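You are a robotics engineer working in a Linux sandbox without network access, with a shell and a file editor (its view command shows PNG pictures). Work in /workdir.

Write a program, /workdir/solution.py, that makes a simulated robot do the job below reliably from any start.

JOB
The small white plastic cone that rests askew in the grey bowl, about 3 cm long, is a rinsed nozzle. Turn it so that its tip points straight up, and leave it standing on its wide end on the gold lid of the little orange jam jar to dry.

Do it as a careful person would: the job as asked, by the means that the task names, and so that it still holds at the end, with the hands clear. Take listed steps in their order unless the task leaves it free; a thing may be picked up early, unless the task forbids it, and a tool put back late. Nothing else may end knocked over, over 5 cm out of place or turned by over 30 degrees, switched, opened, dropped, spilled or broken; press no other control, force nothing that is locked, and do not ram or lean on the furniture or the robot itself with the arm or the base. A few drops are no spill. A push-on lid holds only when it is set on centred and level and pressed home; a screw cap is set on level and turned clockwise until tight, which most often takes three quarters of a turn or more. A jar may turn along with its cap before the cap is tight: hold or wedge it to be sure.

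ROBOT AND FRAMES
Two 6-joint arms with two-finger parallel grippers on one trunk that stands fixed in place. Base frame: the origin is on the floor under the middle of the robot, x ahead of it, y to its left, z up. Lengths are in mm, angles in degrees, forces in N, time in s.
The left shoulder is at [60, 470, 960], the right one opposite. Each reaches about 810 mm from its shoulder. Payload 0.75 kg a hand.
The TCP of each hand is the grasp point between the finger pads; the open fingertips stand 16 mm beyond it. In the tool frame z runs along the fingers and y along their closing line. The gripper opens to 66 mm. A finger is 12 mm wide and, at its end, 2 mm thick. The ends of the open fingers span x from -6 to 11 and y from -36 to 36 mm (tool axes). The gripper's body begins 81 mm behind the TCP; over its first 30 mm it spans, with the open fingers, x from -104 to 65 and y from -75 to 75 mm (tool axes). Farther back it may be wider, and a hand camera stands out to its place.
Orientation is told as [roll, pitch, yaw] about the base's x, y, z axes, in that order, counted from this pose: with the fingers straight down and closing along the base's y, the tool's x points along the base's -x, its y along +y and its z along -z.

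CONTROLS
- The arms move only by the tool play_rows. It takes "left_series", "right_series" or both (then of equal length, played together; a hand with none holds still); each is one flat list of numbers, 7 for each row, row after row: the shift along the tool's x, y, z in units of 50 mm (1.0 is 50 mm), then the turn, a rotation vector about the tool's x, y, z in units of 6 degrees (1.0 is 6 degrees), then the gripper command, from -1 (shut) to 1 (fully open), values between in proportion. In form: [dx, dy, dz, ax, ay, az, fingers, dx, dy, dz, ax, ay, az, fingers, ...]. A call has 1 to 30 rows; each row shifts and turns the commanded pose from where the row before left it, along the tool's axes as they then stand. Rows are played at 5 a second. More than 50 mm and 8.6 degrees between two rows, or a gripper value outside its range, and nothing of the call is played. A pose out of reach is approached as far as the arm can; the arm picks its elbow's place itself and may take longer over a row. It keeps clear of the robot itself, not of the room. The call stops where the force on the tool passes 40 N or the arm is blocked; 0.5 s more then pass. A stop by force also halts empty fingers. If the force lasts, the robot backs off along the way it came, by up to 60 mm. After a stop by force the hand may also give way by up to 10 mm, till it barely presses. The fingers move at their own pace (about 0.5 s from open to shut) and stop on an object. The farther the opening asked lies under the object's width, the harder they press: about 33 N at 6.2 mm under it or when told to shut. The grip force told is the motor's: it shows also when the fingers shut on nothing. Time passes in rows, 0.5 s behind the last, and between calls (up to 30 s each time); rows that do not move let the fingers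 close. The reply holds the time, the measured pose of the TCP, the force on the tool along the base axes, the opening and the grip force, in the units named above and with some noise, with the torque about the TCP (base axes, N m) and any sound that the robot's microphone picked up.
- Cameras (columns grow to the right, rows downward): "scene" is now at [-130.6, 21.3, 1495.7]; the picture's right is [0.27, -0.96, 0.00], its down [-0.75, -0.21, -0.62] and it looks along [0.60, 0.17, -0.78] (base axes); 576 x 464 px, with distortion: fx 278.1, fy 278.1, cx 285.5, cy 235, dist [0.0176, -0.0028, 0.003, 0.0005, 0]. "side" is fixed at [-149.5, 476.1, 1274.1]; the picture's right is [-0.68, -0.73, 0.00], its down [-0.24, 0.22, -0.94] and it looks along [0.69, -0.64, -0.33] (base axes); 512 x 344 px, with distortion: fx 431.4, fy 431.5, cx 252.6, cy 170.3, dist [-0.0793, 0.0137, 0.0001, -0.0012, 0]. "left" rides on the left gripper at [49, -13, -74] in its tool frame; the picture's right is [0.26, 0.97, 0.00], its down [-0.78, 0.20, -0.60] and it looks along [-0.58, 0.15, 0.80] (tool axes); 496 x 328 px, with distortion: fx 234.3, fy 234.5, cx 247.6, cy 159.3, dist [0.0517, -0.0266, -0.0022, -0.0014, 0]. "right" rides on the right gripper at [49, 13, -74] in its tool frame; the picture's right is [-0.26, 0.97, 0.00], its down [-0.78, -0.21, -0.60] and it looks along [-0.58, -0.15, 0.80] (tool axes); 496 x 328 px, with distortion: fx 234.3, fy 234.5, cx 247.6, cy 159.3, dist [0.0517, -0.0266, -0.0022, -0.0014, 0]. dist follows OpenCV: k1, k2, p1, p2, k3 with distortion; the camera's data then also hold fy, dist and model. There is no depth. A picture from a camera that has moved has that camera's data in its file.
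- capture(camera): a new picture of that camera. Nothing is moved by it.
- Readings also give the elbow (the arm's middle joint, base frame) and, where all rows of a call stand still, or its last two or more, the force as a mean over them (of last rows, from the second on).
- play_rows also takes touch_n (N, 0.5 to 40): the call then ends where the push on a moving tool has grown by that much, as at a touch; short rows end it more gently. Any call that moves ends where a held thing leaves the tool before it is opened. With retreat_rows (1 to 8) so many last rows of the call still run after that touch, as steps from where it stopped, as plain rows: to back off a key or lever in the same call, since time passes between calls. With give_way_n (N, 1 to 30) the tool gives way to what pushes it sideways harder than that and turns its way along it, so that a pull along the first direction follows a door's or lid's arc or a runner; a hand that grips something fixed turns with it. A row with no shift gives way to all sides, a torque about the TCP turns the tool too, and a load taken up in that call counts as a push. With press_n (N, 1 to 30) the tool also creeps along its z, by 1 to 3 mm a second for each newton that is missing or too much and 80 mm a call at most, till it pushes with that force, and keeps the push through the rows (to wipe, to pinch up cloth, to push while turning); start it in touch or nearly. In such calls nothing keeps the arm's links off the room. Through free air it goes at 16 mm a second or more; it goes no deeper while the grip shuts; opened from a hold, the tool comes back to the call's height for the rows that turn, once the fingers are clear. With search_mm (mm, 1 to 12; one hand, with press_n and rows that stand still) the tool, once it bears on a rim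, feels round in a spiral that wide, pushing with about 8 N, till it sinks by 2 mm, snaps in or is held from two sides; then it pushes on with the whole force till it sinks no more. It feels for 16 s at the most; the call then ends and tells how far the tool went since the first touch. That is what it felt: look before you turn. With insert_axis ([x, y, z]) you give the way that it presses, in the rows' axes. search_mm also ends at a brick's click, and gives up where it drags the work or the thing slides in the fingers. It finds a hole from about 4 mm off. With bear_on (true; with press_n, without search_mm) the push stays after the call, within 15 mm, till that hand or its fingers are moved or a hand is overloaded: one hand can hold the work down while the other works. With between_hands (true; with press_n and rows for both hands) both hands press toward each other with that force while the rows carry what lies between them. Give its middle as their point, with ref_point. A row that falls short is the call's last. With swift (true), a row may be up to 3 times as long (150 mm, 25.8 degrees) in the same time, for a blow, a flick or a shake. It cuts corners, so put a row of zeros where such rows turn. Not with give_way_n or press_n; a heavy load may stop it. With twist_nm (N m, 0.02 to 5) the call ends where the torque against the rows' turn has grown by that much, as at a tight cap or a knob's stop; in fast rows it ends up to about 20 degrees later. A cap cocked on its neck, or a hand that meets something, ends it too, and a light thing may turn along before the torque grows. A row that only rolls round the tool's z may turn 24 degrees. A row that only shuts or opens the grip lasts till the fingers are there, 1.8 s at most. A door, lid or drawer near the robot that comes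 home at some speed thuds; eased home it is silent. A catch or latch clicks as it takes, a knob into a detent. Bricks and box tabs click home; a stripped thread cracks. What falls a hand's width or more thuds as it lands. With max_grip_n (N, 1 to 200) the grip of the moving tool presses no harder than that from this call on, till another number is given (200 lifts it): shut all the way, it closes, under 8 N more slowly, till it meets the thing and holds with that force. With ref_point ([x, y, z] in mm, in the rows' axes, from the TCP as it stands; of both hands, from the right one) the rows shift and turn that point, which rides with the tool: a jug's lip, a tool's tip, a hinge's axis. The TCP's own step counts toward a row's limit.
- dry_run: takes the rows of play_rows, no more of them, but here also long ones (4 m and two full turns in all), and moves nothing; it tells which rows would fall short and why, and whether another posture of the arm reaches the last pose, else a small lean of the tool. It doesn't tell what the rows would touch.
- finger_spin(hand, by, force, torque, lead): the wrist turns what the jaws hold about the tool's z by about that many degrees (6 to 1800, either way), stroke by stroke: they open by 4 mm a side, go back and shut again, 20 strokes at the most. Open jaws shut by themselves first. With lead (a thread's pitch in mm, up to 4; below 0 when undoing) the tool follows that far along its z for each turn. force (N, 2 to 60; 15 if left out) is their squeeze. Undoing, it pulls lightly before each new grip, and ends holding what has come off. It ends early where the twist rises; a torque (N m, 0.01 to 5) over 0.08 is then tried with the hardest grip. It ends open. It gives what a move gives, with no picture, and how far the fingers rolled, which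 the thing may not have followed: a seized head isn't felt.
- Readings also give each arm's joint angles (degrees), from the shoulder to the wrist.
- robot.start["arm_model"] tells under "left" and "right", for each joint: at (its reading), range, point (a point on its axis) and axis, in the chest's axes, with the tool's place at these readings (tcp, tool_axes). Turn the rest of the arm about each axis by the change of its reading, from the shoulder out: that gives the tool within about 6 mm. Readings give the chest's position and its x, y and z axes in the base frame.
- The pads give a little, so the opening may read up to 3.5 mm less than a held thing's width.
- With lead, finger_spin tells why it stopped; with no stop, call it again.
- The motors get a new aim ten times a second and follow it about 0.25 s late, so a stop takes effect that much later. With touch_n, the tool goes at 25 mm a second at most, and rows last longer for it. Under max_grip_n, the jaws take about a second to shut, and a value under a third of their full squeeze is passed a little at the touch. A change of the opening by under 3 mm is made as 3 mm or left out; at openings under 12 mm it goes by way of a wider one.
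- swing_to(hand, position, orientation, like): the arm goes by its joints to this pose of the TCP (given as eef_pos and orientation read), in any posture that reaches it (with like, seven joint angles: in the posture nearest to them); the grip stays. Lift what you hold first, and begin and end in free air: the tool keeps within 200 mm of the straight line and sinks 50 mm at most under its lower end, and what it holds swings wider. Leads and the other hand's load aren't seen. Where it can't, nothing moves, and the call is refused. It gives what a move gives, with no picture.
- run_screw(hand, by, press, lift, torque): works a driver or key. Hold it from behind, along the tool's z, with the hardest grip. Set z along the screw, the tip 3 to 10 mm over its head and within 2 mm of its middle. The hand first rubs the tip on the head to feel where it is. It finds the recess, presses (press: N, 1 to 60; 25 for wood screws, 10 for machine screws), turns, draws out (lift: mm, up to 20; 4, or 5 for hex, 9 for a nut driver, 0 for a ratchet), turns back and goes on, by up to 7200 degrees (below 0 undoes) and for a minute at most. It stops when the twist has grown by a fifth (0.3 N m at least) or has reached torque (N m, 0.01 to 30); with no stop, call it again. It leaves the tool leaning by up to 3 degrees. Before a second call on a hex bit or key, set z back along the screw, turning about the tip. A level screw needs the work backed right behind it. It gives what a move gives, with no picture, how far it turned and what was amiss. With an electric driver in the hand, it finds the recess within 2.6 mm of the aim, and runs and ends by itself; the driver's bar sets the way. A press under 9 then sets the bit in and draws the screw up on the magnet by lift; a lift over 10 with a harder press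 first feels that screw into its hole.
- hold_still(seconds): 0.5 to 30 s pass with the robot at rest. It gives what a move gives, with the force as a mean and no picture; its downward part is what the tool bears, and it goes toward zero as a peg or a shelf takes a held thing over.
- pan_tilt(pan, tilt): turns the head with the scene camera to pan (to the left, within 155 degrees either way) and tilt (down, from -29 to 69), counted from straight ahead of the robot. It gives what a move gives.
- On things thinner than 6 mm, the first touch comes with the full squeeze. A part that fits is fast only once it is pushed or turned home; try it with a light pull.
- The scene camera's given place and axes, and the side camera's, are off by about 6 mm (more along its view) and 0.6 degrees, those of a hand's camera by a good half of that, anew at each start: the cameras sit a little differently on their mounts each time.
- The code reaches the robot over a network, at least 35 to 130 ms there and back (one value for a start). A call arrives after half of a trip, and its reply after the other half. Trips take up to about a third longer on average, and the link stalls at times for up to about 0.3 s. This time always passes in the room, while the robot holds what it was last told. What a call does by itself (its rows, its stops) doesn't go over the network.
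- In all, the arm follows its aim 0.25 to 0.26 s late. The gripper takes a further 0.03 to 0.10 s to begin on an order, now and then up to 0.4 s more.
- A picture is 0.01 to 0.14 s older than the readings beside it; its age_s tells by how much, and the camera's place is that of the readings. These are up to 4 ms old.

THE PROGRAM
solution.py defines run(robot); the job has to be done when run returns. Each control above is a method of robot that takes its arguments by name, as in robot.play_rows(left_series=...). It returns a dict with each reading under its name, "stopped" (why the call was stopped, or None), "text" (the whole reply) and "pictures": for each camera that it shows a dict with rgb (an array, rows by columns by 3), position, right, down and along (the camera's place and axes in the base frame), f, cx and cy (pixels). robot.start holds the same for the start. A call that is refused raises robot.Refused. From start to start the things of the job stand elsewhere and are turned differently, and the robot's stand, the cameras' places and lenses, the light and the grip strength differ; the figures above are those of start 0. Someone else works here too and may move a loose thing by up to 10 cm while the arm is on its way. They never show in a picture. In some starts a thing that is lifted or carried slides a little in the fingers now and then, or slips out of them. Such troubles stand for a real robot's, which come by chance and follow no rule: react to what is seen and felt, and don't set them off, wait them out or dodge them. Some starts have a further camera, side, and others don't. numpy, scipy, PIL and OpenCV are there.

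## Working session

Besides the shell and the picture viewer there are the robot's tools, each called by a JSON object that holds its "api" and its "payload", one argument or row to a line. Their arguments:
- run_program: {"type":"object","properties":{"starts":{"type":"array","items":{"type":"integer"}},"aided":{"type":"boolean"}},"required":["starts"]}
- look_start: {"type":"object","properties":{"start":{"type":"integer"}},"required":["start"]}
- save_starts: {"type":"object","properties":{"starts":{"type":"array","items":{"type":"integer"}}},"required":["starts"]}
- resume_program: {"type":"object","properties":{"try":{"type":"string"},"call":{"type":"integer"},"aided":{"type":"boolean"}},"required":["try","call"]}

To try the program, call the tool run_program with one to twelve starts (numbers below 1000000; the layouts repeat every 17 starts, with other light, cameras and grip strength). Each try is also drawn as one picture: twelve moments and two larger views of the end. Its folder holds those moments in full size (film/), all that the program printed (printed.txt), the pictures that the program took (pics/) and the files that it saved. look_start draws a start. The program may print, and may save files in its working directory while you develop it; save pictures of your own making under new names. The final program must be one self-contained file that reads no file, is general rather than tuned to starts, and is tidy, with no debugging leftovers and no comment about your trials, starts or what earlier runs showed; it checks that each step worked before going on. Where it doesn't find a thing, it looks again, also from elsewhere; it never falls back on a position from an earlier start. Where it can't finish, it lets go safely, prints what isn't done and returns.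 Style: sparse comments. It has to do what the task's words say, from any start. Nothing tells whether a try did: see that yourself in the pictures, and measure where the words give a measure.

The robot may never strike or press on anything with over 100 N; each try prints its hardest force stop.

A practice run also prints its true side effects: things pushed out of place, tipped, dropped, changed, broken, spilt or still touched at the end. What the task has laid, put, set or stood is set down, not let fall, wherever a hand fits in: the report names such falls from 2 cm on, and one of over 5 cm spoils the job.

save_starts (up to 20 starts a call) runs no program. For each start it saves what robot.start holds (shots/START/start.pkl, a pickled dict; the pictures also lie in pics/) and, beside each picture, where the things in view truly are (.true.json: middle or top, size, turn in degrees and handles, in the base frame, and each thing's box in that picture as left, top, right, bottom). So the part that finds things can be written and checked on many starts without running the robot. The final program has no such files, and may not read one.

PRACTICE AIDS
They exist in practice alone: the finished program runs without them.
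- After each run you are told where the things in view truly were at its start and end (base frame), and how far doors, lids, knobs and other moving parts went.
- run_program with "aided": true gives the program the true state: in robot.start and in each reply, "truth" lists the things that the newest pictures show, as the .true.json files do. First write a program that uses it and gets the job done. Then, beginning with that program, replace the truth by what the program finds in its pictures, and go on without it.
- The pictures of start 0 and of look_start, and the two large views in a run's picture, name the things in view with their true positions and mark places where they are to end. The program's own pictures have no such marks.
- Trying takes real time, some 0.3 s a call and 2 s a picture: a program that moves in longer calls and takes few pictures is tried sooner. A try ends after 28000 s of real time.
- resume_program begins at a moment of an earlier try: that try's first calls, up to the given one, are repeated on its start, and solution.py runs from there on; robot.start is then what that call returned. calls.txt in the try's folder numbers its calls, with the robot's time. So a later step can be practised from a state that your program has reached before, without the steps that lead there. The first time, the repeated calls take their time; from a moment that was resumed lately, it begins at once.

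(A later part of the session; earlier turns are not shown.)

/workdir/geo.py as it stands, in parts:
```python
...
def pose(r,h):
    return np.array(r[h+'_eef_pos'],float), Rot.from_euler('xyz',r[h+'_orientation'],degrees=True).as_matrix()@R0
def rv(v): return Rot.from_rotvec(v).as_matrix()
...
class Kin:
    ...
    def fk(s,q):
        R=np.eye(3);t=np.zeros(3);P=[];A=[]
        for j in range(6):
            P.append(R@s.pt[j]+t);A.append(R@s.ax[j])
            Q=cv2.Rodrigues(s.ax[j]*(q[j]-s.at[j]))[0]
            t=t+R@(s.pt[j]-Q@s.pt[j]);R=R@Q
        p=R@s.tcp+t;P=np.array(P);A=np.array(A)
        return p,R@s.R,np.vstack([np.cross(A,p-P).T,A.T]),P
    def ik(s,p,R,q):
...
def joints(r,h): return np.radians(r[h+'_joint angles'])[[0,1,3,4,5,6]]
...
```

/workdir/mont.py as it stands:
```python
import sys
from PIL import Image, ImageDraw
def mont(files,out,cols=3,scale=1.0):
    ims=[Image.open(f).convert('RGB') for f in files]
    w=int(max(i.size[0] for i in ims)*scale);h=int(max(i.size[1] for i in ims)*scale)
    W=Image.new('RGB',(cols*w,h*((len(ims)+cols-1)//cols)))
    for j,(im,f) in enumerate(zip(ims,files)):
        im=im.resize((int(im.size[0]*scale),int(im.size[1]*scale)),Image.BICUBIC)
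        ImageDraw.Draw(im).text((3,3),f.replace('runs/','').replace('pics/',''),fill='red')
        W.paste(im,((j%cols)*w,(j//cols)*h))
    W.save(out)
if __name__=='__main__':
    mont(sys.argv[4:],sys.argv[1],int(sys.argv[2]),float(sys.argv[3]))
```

```bash
cd /workdir; python3 mont.py pics/m.png 4 0.9 $(ls runs/003_start4/pics/*right.png | sed -n '2,14p') $(ls runs/003_start12/pics/*right.png | sed -n '9,11p'); python3 -c "
import pickle,numpy as np
from geo import *
np.set_printoptions(precision=1,suppress=True,linewidth=200)
for st in (4,9):
  s,h,log=pickle.load(open(f'runs/003_start{st}/log.pkl','rb'))
  K=Kin(s,h)
  for p,R,r,c in log:
    pm,Rm=pose(r,h); q=joints(r,h); qc,e=K.ik(p,R,q)
    T={t['name']:t for t in r['truth']}
    print(p,pm-p,'fk',K.fk(q)[0]-pm,'dq',np.degrees(q-qc),'q',np.degrees(qc).round(),r[h+'_contact_force'],T.get('bowl',{}).get('centre'),T.get('apricot jam jar',{}).get('centre'))
"
```

```text
[ 316.1  -17.5 1021.2] [-0.6  0.8  1.1] fk [0.1 0.2 0.2] dq [ 0.2  0.4 -0.9 -0.3  0.6  0.3] q [ 60.  36.  44.  -0. 100.   2.] [-10.9, -19.0, -5.8] [360.0, 13.0, 880.0] [261.0, -155.0, 872.0]
[330.2  -6.1 985.5] [-1.   1.4  4.8] fk [-0.3  0.4 -0.5] dq [ 0.3 -0.  -0.7 -0.3  0.3  0.1] q [60. 40. 43. -0. 97.  2.] [-0.8, 0.7, 5.9] [360.0, 13.0, 880.0] [261.0, -155.0, 872.0]
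[349.4 -20.8 985.5] [ 1.2  1.5 -2.7] fk [-0.4  0.1 -0.3] dq [ 0.2  0.8 -0.9 -0.5  0.3  0.2] q [ 57.  39.  45.  -0.  96. -41.] [-4.6, -6.1, -2.3] [360.0, 13.0, 880.0] [261.0, -155.0, 872.0]
[324.8  17.5 985.5] [1.8 0.2 1.3] fk [0.2 0.1 0.2] dq [ 0.   0.7 -1.5 -0.5  0.7 -0.2] q [ 61.  48.  29.   0. 103.  43.] [4.3, 5.3, 5.9] [360.0, 13.0, 880.0] [261.0, -155.0, 872.0]
[308.9 -37.5 975.8] [ -0.6   1.3 -14.8] fk [-0.2  0.5 -0.2] dq [ 0.5  2.1 -0.6 -1.   0.5  1. ] q [60. 16. 88. -1. 57.  3.] [9.0, 17.0, 0.4] [360.0, 13.0, 880.0] [261.0, -155.0, 872.0]
[324.5 -51.  974.6] [  0.8   1.8 -14.9] fk [ 0.1 -0.2 -0.7] dq [ 0.1  2.1 -0.4 -0.4  0.1  0.4] q [ 58.  15.  89.   0.  56. -31.] [6.9, 11.4, -1.6] [360.0, 13.0, 880.0] [261.0, -155.0, 872.0]
[343.8  15.8 990.6] [ -2.1 -19.5   0.1] fk [ 0.   0.3 -0. ] dq [ 0.1 -0.5 -3.4 -2.9 -3.4 -9.5] q [ 60.  55.  19.   0. 118.   1.] [-0.8, -1.6, 4.1] [360.0, 13.0, 880.0] [261.0, -155.0, 872.0]
[366. -12. 943.] [  1.4 -11.1 -24.8] fk [-0.1  0.3 -0.3] dq [ -1.5  -5.5  15.5   2.6 -17.  -11.6] q [56. 34. 62.  0. 73. -0.] [4.9, 6.9, -5.0] [360.0, 13.0, 880.0] [261.0, -155.0, 872.0]
[366. -12. 923.] [ 5.9 -4.5 -2.6] fk [ 0.   0.3 -0.2] dq [ -1.5  -6.2  12.9   2.7 -16.3 -11.7] q [56. 35. 65.  0. 70. -0.] [2.9, 4.4, 3.4] [360.0, 13.0, 880.0] [261.0, -155.0, 872.0]
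[366. -12. 911.] [ 7.2 -2.6  1.5] fk [-0.   0.4 -0.3] dq [ -1.5  -6.   12.    2.8 -15.9 -11.8] q [56. 35. 66.  0. 68. -0.] [1.0, 2.2, 6.8] [360.0, 13.0, 880.0] [261.0, -155.0, 872.0]
[366.2  -3.  920.9] [ 3.7 -7.5 -1.2] fk [ 0.4 -0.   0.2] dq [ -1.6  -7.4  14.7   2.7 -17.  -11.7] q [57. 37. 62. -0. 71.  0.] [-10.6, -15.2, -1.6] [360.0, 13.0, 880.0] [261.0, -155.0, 872.0]
[375.  -15.8 926.5] [ 4.6 -3.3 -8.1] fk [ 0.5 -0.1  0.1] dq [ -1.5  -5.8  13.2   2.9 -16.7 -11.8] q [55. 35. 64.  0. 71. -1.] [4.8, 8.2, 0.3] [360.0, 13.0, 880.0] [261.0, -155.0, 872.0]
[372.6 -13.8 929. ] [  5.3  -5.9 -12.1] fk [ 0.5 -0.3  0.1] dq [ -1.7  -5.8  13.9   3.  -16.9 -12. ] q [56. 35. 63.  0. 71. -1.] [8.2, 9.5, -0.8] [360.0, 13.0, 880.0] [261.0, -155.0, 872.0]
[356.6  -6.9 928.8] [  3.5 -11.1 -21.5] fk [-0.2  0.2  0.2] dq [ -1.7  -5.5  14.9   2.7 -17.  -11.9] q [57. 34. 65. -0. 71.  1.] [13.1, 16.5, -0.9] [360.0, 13.0, 880.0] [261.0, -155.0, 872.0]
[362.6  -6.2 924.1] [  1.3  -8.7 -10.9] fk [ 0.6 -0.   0.4] dq [ -1.4  -6.6  14.8   2.5 -16.9 -11.5] q [57. 36. 64. -0. 71.  1.] [-5.3, -6.9, -3.1] [360.0, 13.0, 880.0] [261.0, -155.0, 872.0]
[365.1 -19.3 926.1] [  4.4  -4.9 -20.6] fk [ 0.3 -0.3 -0.6] dq [ -1.6  -4.3  12.9   2.9 -16.6 -12.2] q [56. 33. 67.  0. 69. -0.] [11.1, 17.4, 0.2] [361.0, 12.0, 881.0] [261.0, -155.0, 872.0]
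[360.1 -16.8 933. ] [  5.5  -8.3 -23.2] fk [ 0.5 -0.  -0.2] dq [ -1.9  -4.7  13.9   2.9 -17.2 -12.1] q [57. 33. 67. -0. 71.  0.] [11.2, 15.8, -3.1] [361.0, 11.0, 880.0] [261.0, -155.0, 872.0]
[361.6 -12.3 937.6] [  3.8 -10.7 -22.2] fk [0.4 0.5 0.2] dq [ -1.8  -5.6  15.2   2.9 -17.5 -11.9] q [57. 34. 64. -0. 72.  0.] [-0.3, -2.9, -6.7] [361.0, 11.0, 880.0] [261.0, -155.0, 872.0]
[375.2  -7.5 928.8] [ 2.6 -5.7 -2.9] fk [ 0.7  0.3 -0.2] dq [ -1.4  -7.2  14.8   2.7 -17.2 -11.5] q [56. 37. 61.  0. 73. -1.] [-11.7, -15.0, -1.1] [361.0, 11.0, 880.0] [261.0, -155.0, 872.0]
[361.5 -18.8 937.4] [  6.4  -8.5 -25. ] fk [0.2 0.3 0.2] dq [ -1.9  -4.4  13.7   2.9 -16.9 -12.1] q [56. 33. 66.  0. 71. -0.] [12.7, 17.7, -0.7] [361.0, 11.0, 880.0] [261.0, -155.0, 872.0]
[366.3 -19.7 930.5] [  3.9  -7.1 -17.4] fk [0.3 0.2 0.1] dq [ -1.6  -5.1  13.5   2.9 -16.6 -12. ] q [56. 33. 67.  0. 70. -1.] [1.2, 1.5, -1.3] [361.0, 11.0, 880.0] [261.0, -155.0, 872.0]
[371.5  -9.7 936.3] [ 3.6 -7.1 -3.4] fk [-0.1  0.1 -0.7] dq [ -1.6  -7.3  15.    2.9 -17.3 -11.8] q [56. 36. 61.  0. 73. -0.] [-10.2, -15.8, -2.0] [361.0, 11.0, 880.0] [261.0, -155.0, 872.0]
[356.8 -11.4 927.2] [  5.9  -7.5 -13.9] fk [-0.1  0.4 -0.4] dq [ -1.7  -5.5  13.7   2.8 -17.  -12. ] q [57. 34. 66. -0. 70.  1.] [8.1, 10.1, 2.3] [361.0, 11.0, 880.0] [261.0, -155.0, 872.0]
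[357.2  -9.2 935.1] [  3.4 -11.6 -22.4] fk [ 0.3  0.  -0.2] dq [ -1.8  -5.7  15.5   2.8 -17.6 -11.9] q [57. 34. 64. -0. 72.  1.] [-1.6, -3.7, -6.8] [361.0, 11.0, 880.0] [261.0, -155.0, 872.0]
[366. -12. 993.] [ -1.2 -13.8 -26.4] fk [0.  0.5 0.1] dq [ -1.5  -8.3  20.1   2.6 -19.2 -11.2] q [56. 34. 54. -0. 83. -0.] [0.4, 2.7, -7.7] [361.0, 11.0, 880.0] [261.0, -155.0, 872.0]
[ 194.7 -222.2  984.9] [ 33.6 -33.7 -55.4] fk [-0.   0.2 -0. ] dq [-20.4  -0.2  15.1  29.7 -19.8 -51.2] q [ 63. -28. 135.  -3.  48.   7.] [8.0, 9.6, 0.1] [361.0, 11.0, 880.0] [261.0, -155.0, 872.0]
[ 221.5 -194.   953.5] [ 30.2 -28.1 -43.3] fk [0.2 0.2 0.3] dq [-15.    1.3  12.5  34.5 -19.2 -52.9] q [ 60. -18. 133.  -2.  40.   4.] [-6.4, -9.0, 1.9] [361.0, 11.0, 880.0] [261.0, -155.0, 872.0]
[ 241.8 -182.4  933.6] [ 30.2 -23.2 -38.1] fk [-0.1  0.4 -0.3] dq [-13.2   2.9  10.4  41.5 -17.3 -59. ] q [ 58. -12. 132.  -0.  35. -30.] [-7.2, -7.2, 2.6] [361.0, 11.0, 880.0] [261.0, -155.0, 872.0]
[ 358.   220.4 1021.2] [-2.7  4.3  1.8] fk [0.5 0.2 0.3] dq [-0.1 -0.7  0.5 -0.3  0.6  0.6] q [40.  6. 90.  0. 84.  3.] [-11.7, 9.7, -4.5] [410.0, 208.0, 880.0] [456.0, 77.0, 872.0]
[375.2 215.  985.5] [ 0.5 -0.5  6.7] fk [ 0.3 -0.   0. ] dq [ 0.1 -0.4 -0.8 -0.3  0.7  0.4] q [39. 10. 91.  0. 79.  2.] [1.6, -1.5, 7.1] [410.0, 208.0, 880.0] [456.0, 77.0, 872.0]
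[378.9 191.  985.5] [-0.6  2.2  1.2] fk [-0.3 -0.1  0.1] dq [ 0.  -0.4  0.3 -0.3  0.1 -0.1] q [41. 14. 86.  0. 80. 44.] [-12.8, 11.8, -5.7] [410.0, 208.0, 880.0] [456.0, 77.0, 872.0]
[387.8 235.7 985.5] [ 1.2 -1.3 -8.5] fk [-0.  -0.1  0. ] dq [ 0.2  1.6 -0.6 -0.4  0.4  0.5] q [ 36.  10.  92.  -0.  78. -41.] [15.4, -11.6, 1.5] [410.0, 208.0, 880.0] [456.0, 77.0, 872.0]
[344.1 236.4 975.8] [ 2.   1.  -6.3] fk [-0.2 -0.1  0. ] dq [-0.1  1.2 -0.2 -0.4  0.2  0. ] q [ 40.  -8. 118.  -1.  50.   4.] [13.6, -8.9, 2.9] [410.0, 208.0, 880.0] [456.0, 77.0, 872.0]
[344.5 216.3 980.3] [-1.6  2.8  0.2] fk [-0.  -0.2  0.2] dq [ 0.  -0.7  0.7 -0.3 -0.2 -0.3] q [ 43.  -6. 115.  -3.  51.  37.] [-10.1, 8.6, -4.6] [410.0, 208.0, 880.0] [456.0, 77.0, 872.0]
[395.9 199.5 990.6] [-1.3 -0.7  1. ] fk [-0.1 -0.4  0.4] dq [ 0.3 -0.3  0.1 -0.1 -0.1  0.5] q [ 39.  26.  68.   0. 101.   2.] [-15.5, 13.8, -6.4] [410.0, 208.0, 880.0] [456.0, 77.0, 872.0]
[416. 183. 943.] [  1.    0.7 -12. ] fk [ 0.1 -0.2  0.1] dq [ 0.   1.8 -0.5 -0.4  0.3  0.4] q [39. 16. 93. -0. 62. -0.] [16.8, -12.4, -0.9] [410.0, 208.0, 880.0] [456.0, 77.0, 872.0]
[416. 183. 923.] [ 1.4  0.2 -1.3] fk [ 0.1 -0.2 -0.2] dq [ 0.   0.5 -0.5 -0.4  0.4  0.4] q [39. 17. 95. -0. 58. -0.] [8.1, -5.9, 4.5] [410.0, 208.0, 880.0] [456.0, 77.0, 872.0]
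[416. 183. 911.] [ 1.6 -0.3  5.1] fk [0.2 0.1 0. ] dq [ 0.  -0.4 -0.5 -0.4  0.4  0.4] q [39. 18. 96. -0. 56. -0.] [2.7, -2.8, 6.2] [410.0, 208.0, 880.0] [456.0, 77.0, 872.0]
[416.2 192.  920.9] [ 0.8 -1.8 -7.7] fk [ 0.2  0.2 -0.2] dq [ 0.3  1.3 -0.4 -0.6 -0.1  0.6] q [38. 16. 96.  0. 58. -1.] [11.3, -9.1, -1.4] [410.0, 208.0, 880.0] [456.0, 77.0, 872.0]
[425.  179.2 926.5] [-0.9  2.1  1.2] fk [ 0.   0.6 -0.2] dq [-0.  -0.5  0.6 -0.5 -0.1  0.2] q [39. 18. 92.  0. 60. -0.] [-13.0, 11.2, -2.5] [410.0, 208.0, 880.0] [456.0, 77.0, 872.0]
[422.6 181.2 929. ] [ 1.1  0.4 -1.4] fk [ 0.1  0.5 -0.1] dq [-0.   0.2 -0.  -0.5 -0.1  0.2] q [39. 17. 93.  0. 60. -0.] [-3.7, 3.7, -0.9] [410.0, 208.0, 880.0] [456.0, 77.0, 872.0]
[406.6 188.1 928.8] [ -0.1   1.6 -11.5] fk [-0.  -0.4 -0.3] dq [ 0.1  1.6 -0.1 -0.4  0.1  0.2] q [39. 15. 97. -0. 59.  0.] [14.6, -11.6, 0.2] [410.0, 208.0, 880.0] [456.0, 77.0, 872.0]
[412.6 188.8 924.1] [-3.8  1.1 -6.9] fk [0.5 0.2 0.1] dq [ 0.4  0.5  0.6 -0.6  0.   0.7] q [39. 16. 96.  0. 58. -0.] [-1.6, 0.0, -1.1] [410.0, 208.0, 880.0] [456.0, 77.0, 872.0]
[415.1 175.7 926.1] [-1.6  2.7 -0.2] fk [0.3 0.2 0.6] dq [-0.  -0.7  1.  -0.4 -0.5  0.2] q [40. 17. 93. -0. 59.  1.] [-12.9, 11.4, -2.9] [410.0, 208.0, 880.0] [456.0, 77.0, 872.0]
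[410.1 178.2 933. ] [ 0.9  1.5 -7.5] fk [-0.1  0.3  0.5] dq [-0.1  0.8  0.2 -0.4 -0.3  0.1] q [40. 16. 94. -0. 60.  1.] [4.7, -2.3, -2.5] [410.0, 208.0, 880.0] [456.0, 77.0, 872.0]
[411.6 182.7 937.6] [ -1.2  -0.2 -12.3] fk [ 0.2 -0.2  0.4] dq [ 0.3  1.3  0.3 -0.5 -0.5  0.5] q [39. 15. 94. -0. 61.  0.] [5.5, -4.8, -4.9] [410.0, 208.0, 880.0] [456.0, 77.0, 872.0]
[425.2 187.5 928.8] [-3.5  3.2 -0. ] fk [-0.  -0.1  0.2] dq [ 0.2 -0.6  0.8 -0.5  0.3  0.4] q [38. 17. 93.  0. 60. -1.] [-11.4, 8.1, -1.3] [410.0, 208.0, 880.0] [456.0, 77.0, 872.0]
[411.5 176.2 937.4] [-0.8  3.1 -8.9] fk [ 0.2 -0.3  0.8] dq [-0.1  0.6  0.6 -0.4 -0.4  0.1] q [40. 16. 93. -0. 61.  1.] [1.3, 0.9, -5.2] [410.0, 208.0, 880.0] [456.0, 77.0, 872.0]
[416.3 175.3 930.5] [-4.5  2.9 -1.1] fk [ 0.3 -0.2  0.6] dq [ 0.3 -0.6  0.9 -0.4  0.1  0.4] q [40. 17. 93. -0. 60.  1.] [-12.2, 10.0, -0.9] [410.0, 208.0, 880.0] [456.0, 77.0, 872.0]
[421.5 185.3 936.3] [-3.4  1.3 -5.9] fk [0.3 0.2 0.4] dq [ 0.3  0.2  0.8 -0.6 -0.2  0.6] q [38. 16. 93.  0. 61. -1.] [-7.5, 5.7, -5.3] [410.0, 208.0, 880.0] [456.0, 77.0, 872.0]
[406.8 183.6 927.2] [ -0.3   2.4 -11. ] fk [-0.  -0.7  0.1] dq [-0.   1.4 -0.  -0.4  0.2  0.1] q [40. 15. 96. -0. 59.  1.] [15.8, -12.1, -1.1] [410.0, 208.0, 880.0] [456.0, 77.0, 872.0]
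[407.2 185.8 935.1] [ -2.3   1.6 -14.9] fk [-0.4 -0.5 -0.1] dq [ 0.3  1.5  0.6 -0.4 -0.4  0.4] q [39. 14. 96. -0. 60.  0.] [2.5, -2.9, -7.9] [410.0, 208.0, 880.0] [456.0, 77.0, 872.0]
[416. 183. 993.] [ -2.   -0.2 -16.6] fk [-0.5 -0.1 -0. ] dq [ 0.4  1.4  1.1 -0.5 -0.7  0.5] q [39. 13. 86. -0. 71. -0.] [-1.1, 0.8, -8.5] [410.0, 208.0, 880.0] [456.0, 77.0, 872.0]
[376.6 128.  984.9] [  2.2  -0.9 -12.5] fk [-0.1  0.  -0.2] dq [ 0.1  2.  -0.7 -0.5  0.6  0.3] q [ 48.   7. 100.  -2.  49.   4.] [13.5, -12.7, 1.0] [410.0, 208.0, 880.0] [456.0, 77.0, 872.0]
[408.9 106.4 953.5] [-2.6  2.7 -0.2] fk [ 0.3  0.  -0. ] dq [ 0.2 -0.4  0.4 -0.9  0.5  0.6] q [46. 15. 94. -1. 46.  2.] [-12.6, 10.3, -1.1] [410.0, 208.0, 880.0] [511.0, 78.0, 872.0]
[428.8  87.  936.9] [-2.3  1.8 -0.4] fk [-0.2 -0.3  0.6] dq [ 0.3 -0.4  0.5 -0.7  0.1  0.2] q [46. 21. 88. -1. 46. 32.] [-12.7, 12.1, -1.4] [410.0, 208.0, 880.0] [532.0, 78.0, 872.0]
```

View /workdir/pics/m.png

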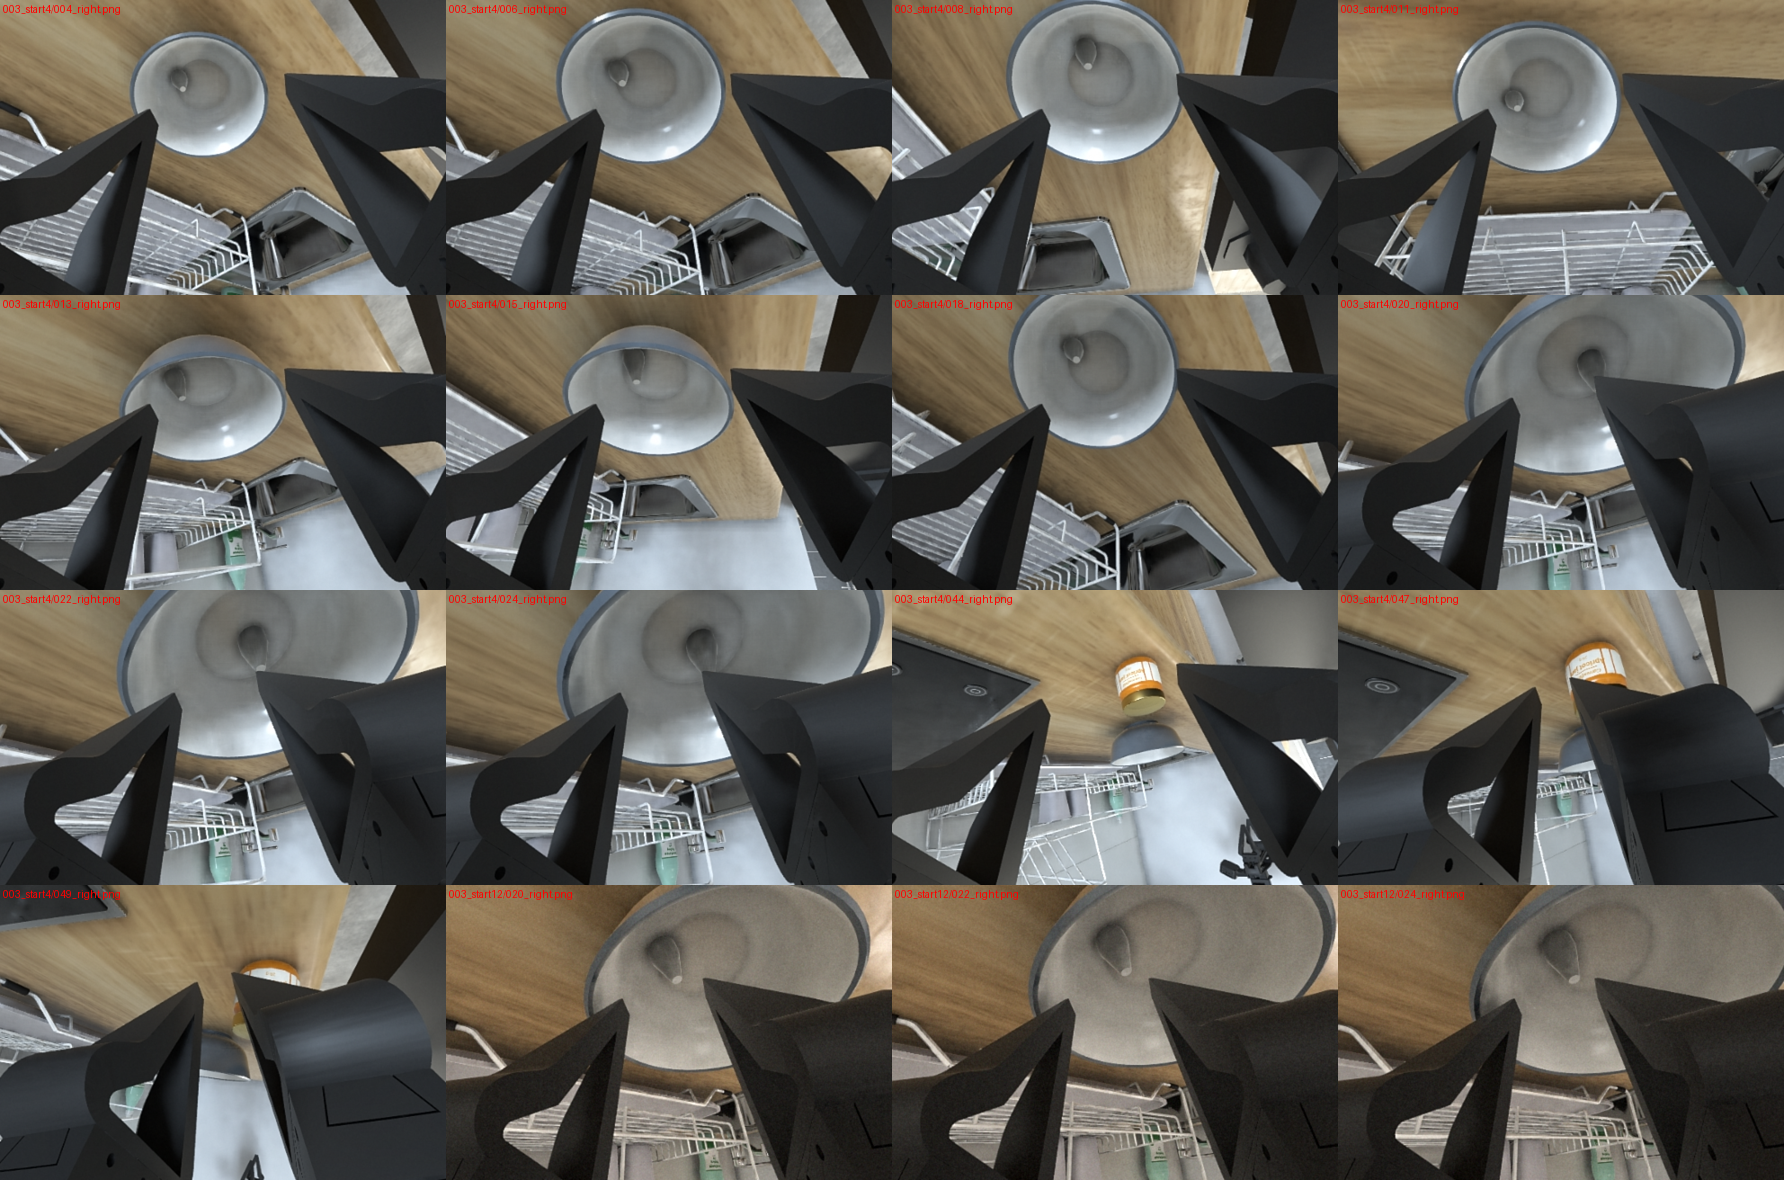

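```bash
cd /workdir; python3 mont.py pics/m.png 3 1.2 $(for s in 1 9 15; do ls runs/003_start$s/pics/*left.png | tail -3; done)  $(for s in 3; do ls runs/003_start$s/pics/*right.png | tail -3; done); python3 -c "
import pickle,json,glob
import numpy as np
from PIL import Image, ImageDraw
tiles=[]
for i in range(17):
    for c in ['scene']:
        T=json.load(open(f'shots/{i}/pics/000_{c}.true.json'))['things']
        for t in T:
            if t['name']=='apricot jam jar' and 'box' in t:
                b=t['box']; cx=(b[0]+b[2])//2; cy=(b[1]+b[3])//2
                im=Image.open(f'shots/{i}/pics/000_{c}.png').crop((cx-20,cy-20,cx+20,cy+20)).resize((200,200),Image.BICUBIC)
                ImageDraw.Draw(im).text((3,3),f'{i} {c}',fill='red')
                tiles.append(im)
W=Image.new('RGB',(6*200,200*((len(tiles)+5)//6)))
for j,im in enumerate(tiles): W.paste(im,((j%6)*200,(j//6)*200))
W.save('pics/jar.png')
"
```

```text
(no output)
```

View /workdir/pics/m.png

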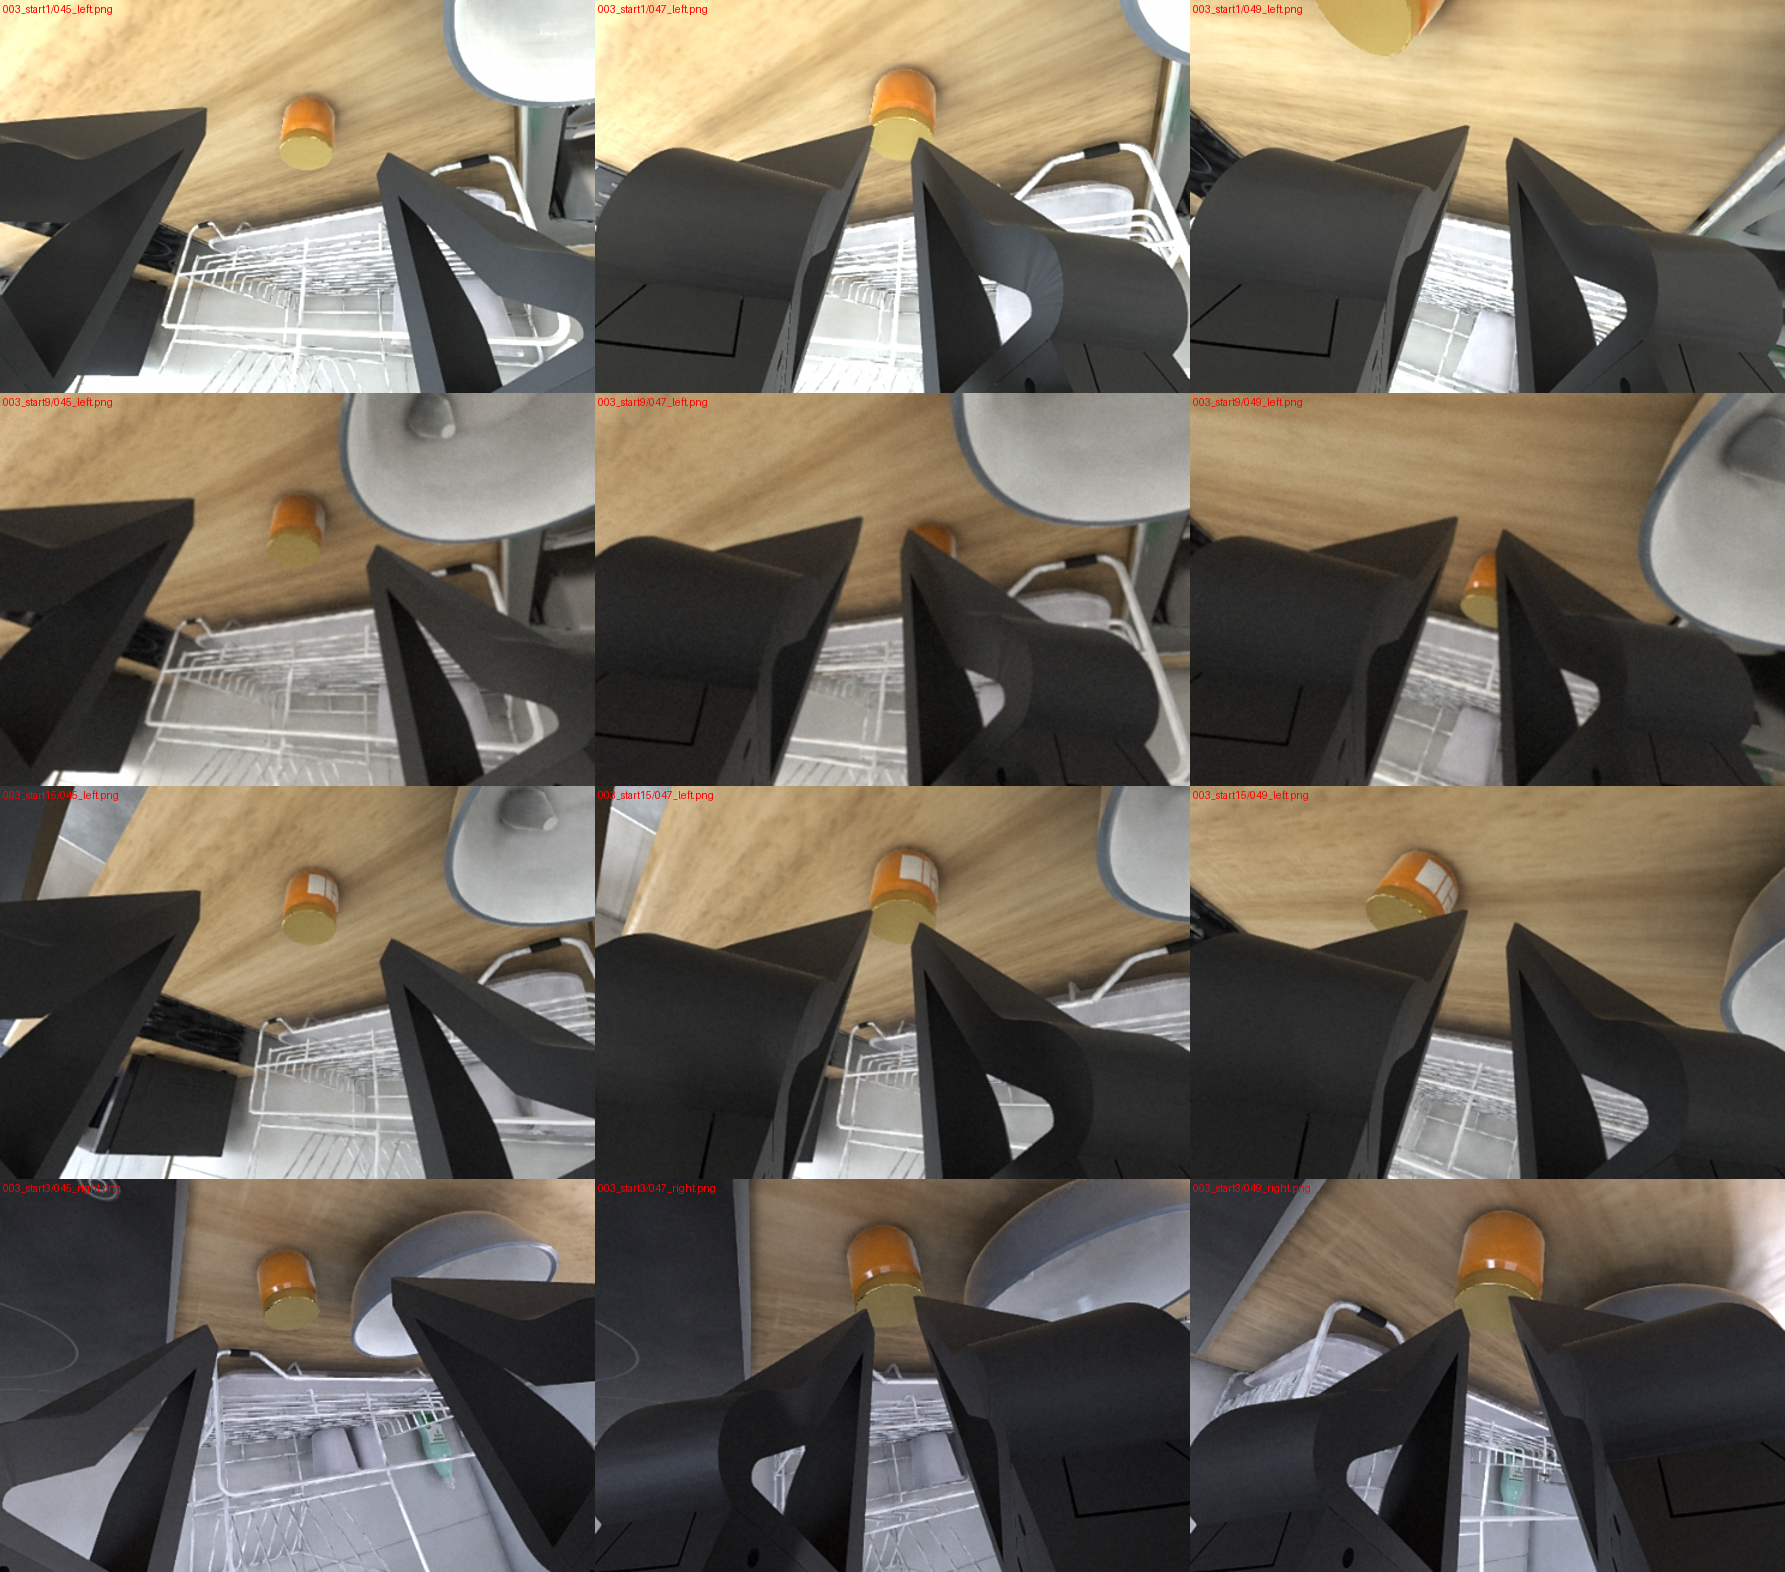

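View /workdir/pics/jar.png

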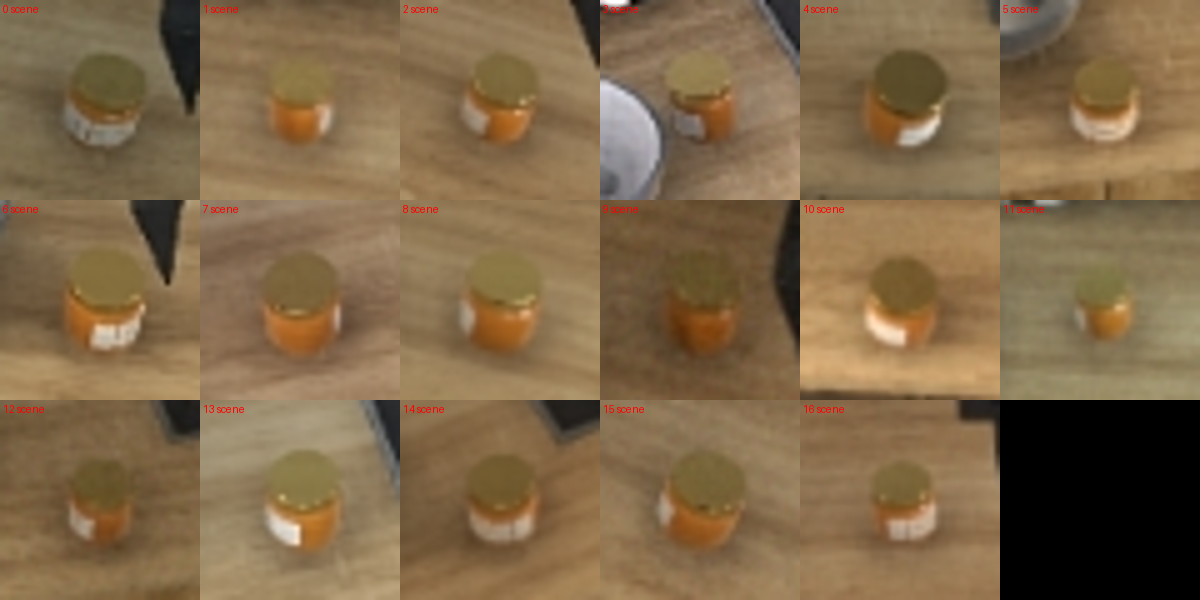

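```bash
cd /workdir; python3 -c "
import cv2,numpy as np,glob
fs=[sorted(glob.glob(f'runs/003_start{s}/pics/*{h}.png'))[k] for s,h,k in [(1,'left',-3),(9,'left',-3),(3,'right',-1),(12,'right',-2)]]+['shots/9/pics/000_scene.png','shots/11/pics/000_scene.png']
out=[]
for f in fs:
    im=cv2.imread(f)
    if 'scene' in f: im=cv2.resize(im[190:354,160:408],None,fx=2,fy=2,interpolation=cv2.INTER_CUBIC)
    im=im[:220]
    x=cv2.GaussianBlur(im.astype(np.float32),(0,0),.8)+4
    B,G,R=np.log(x).transpose(2,0,1)
    a=G-B;b=R-G
    g=lambda v,lo,hi:cv2.cvtColor(np.clip((v-lo)/(hi-lo)*255,0,255).astype(np.uint8),cv2.COLOR_GRAY2BGR)
    out.append(np.hstack([im,g(a,-.1,1),g(b,-.1,.7),g(a-1.3*b,-.3,.6)]))
cv2.imwrite('pics/m.png',cv2.resize(np.vstack(out),None,fx=.85,fy=.85))
"
```

```text
(no output)
```

View /workdir/pics/m.png

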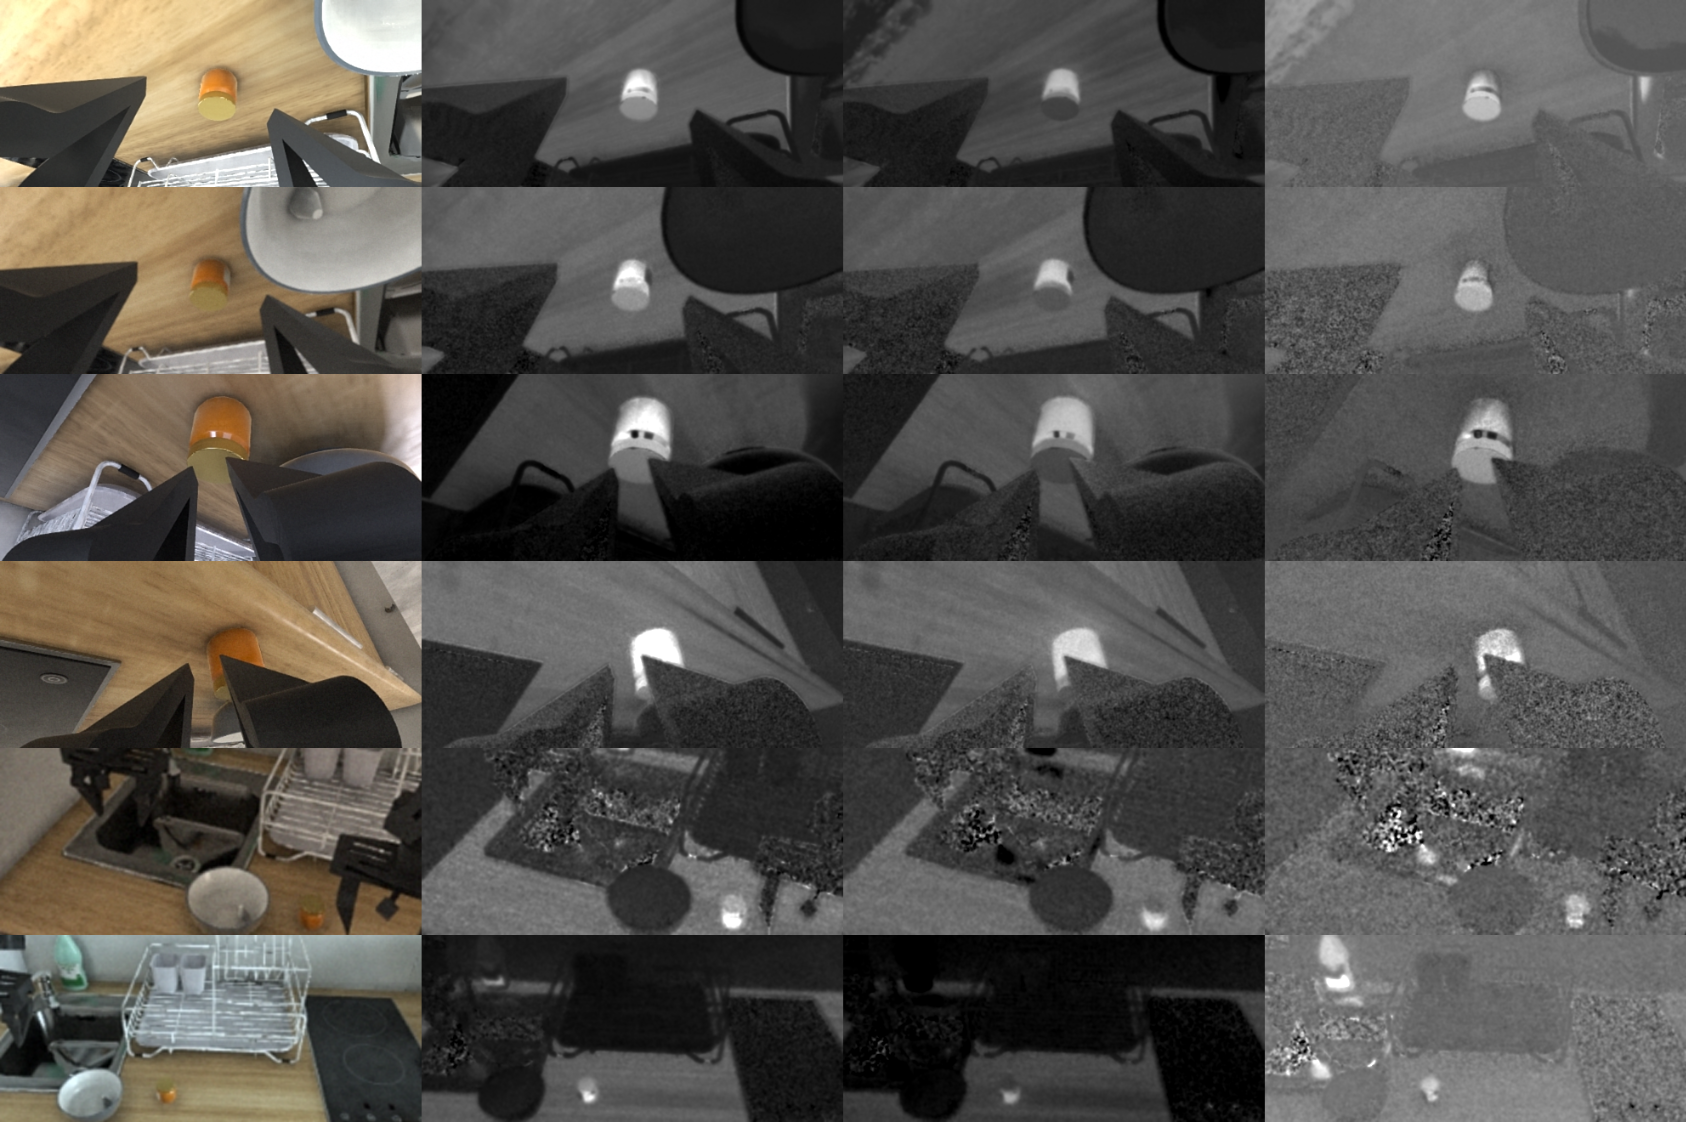

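```bash
cd /workdir; cat > vis.py <<'EOF'
import numpy as np, cv2
from scipy.optimize import least_squares
from scipy.ndimage import map_coordinates
from geo import *
class View:
    def __init__(s,pic):
        s.rgb=pic['rgb']; s.pos=np.array(pic['position'],float)
        s.R=Rot.from_matrix(np.array([pic['right'],pic['down'],pic['along']]).T).as_matrix()
        s.f=np.array([pic['f'],pic.get('fy',pic['f'])]); s.c=np.array([pic['cx'],pic['cy']]); s.dist=np.array(pic.get('dist',[0]*5),float)
        x=s.rgb.astype(np.float32)
        s.grey=np.log(cv2.GaussianBlur(x.mean(2),(0,0),.7)+8)
    def project(s,P):
        q=(np.asarray(P)-s.pos)@s.R
        z=np.maximum(q[...,2],1); x=q[...,0]/z;y=q[...,1]/z
        k1,k2,p1,p2,k3=s.dist; r=np.minimum(x*x+y*y,2.5); k=1+r*(k1+r*(k2+r*k3))
        return np.stack([x*k+2*p1*x*y+p2*(r+2*x*x),y*k+p1*(r+2*y*y)+2*p2*x*y],-1)*s.f+s.c
    def ray(s,uv):
        K=np.array([[s.f[0],0,s.c[0]],[0,s.f[1],s.c[1]],[0,0,1]])
        n=cv2.undistortPoints(np.asarray(uv,float).reshape(-1,1,2),K,s.dist).reshape(-1,2)
        d=np.c_[n,np.ones(len(n))]@s.R.T
        return (d/np.linalg.norm(d,axis=1)[:,None]).reshape(np.shape(uv)[:-1]+(3,))
def sample(im,uv): return map_coordinates(im,[uv[...,1],uv[...,0]],order=1,mode='constant',cval=np.nan)
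def ring(n): 
    a=np.arange(n)*2*np.pi/n; return np.c_[np.cos(a),np.sin(a),0*a]
def rim_edges(v,c,Rm,rad,w,n=120):
    E=ring(n)@Rm.T
    uv=v.project(c+rad*E); t=np.roll(uv,-1,0)-np.roll(uv,1,0); nr=np.c_[t[:,1],-t[:,0]]; nr/=np.linalg.norm(nr,axis=1)[:,None]
    nr*=np.sign(np.sum(nr*(uv-uv.mean(0))))
    s=np.arange(-w-1,w+1.01,.5)
    pr=sample(v.grey,uv[:,None]+s[None,:,None]*nr[:,None])
    pr=np.exp(pr)
    g=np.nan_to_num(pr[:,:-2]-pr[:,2:]); k=np.clip(g.argmax(1),1,g.shape[1]-2); i=np.arange(n)
    a,b,cc=g[i,k-1],g[i,k],g[i,k+1]
    off=s[k+1]+.25*np.clip((a-cc)/(a-2*b+cc-1e-6),-1,1)
    lo=np.nanmin(np.nan_to_num(pr,nan=0),axis=1)
    ok=(b>4)&(lo>0)
    return uv+off[:,None]*nr,nr,ok,lo
def fit_rim(v,c0,rad=65,dark=55):
    E=ring(60)
    g=np.mgrid[-30:31:2,-30:31:2,-9:10:3].reshape(3,-1).T+c0
    d=np.clip(np.nan_to_num(sample(v.grey,v.project(g[:,None]+(rad-2)*E))-sample(v.grey,v.project(g[:,None]+(rad+2)*E))),-.3,.3).mean(1)
    x=np.r_[g[d.argmax()],0,0]
    for w in (5,3,2,2):
        uv,nr,ok,lo=rim_edges(v,x[:3],rv([x[3],x[4],0]),rad,w)
        ok&=lo>dark
        def res(x): return np.sum((v.project(x[:3]+rad*ring(120)@rv([x[3],x[4],0]).T)-uv)*nr,1)[ok]
        x=least_squares(res,x,loss='cauchy',f_scale=.5,x_scale=[1,1,1,.01,.01]).x
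    r=np.full(120,np.nan); r[ok]=res(x)
    return x,r,d.max(),uv
EOF
python3 -c "
import pickle,numpy as np
from vis import *
np.set_printoptions(precision=1,suppress=True,linewidth=200)
import matplotlib; matplotlib.use('Agg'); import matplotlib.pyplot as plt
for st in (1,3,4,9,12,15):
  s,h,log=pickle.load(open(f'runs/003_start{st}/log.pkl','rb'))
  b=np.array({t['name']:t for t in s['truth']}['bowl']['centre'])+[0,0,27]
  for k,(p,R,r,c) in enumerate(log[:10]):
    v=View(c['pictures'][h]); x,res,sc,uv=fit_rim(v,b)
    print(st,k,x[:3]-b,np.degrees(x[3:]),'n',np.isfinite(res).sum(),'mad %.2f sc %.2f'%(np.nanmedian(abs(res)),sc),np.degrees(joints(r,h)).round())
    if k<3: plt.plot(res)
plt.ylim(-2,2);plt.savefig('pics/m.png')
" 2>&1 | tail -70
```

```text
Traceback (most recent call last):
  File "<string>", line 5, in <module>
    import matplotlib; matplotlib.use('Agg'); import matplotlib.pyplot as plt
    ^^^^^^^^^^^^^^^^^
ModuleNotFoundError: No module named 'matplotlib'
```

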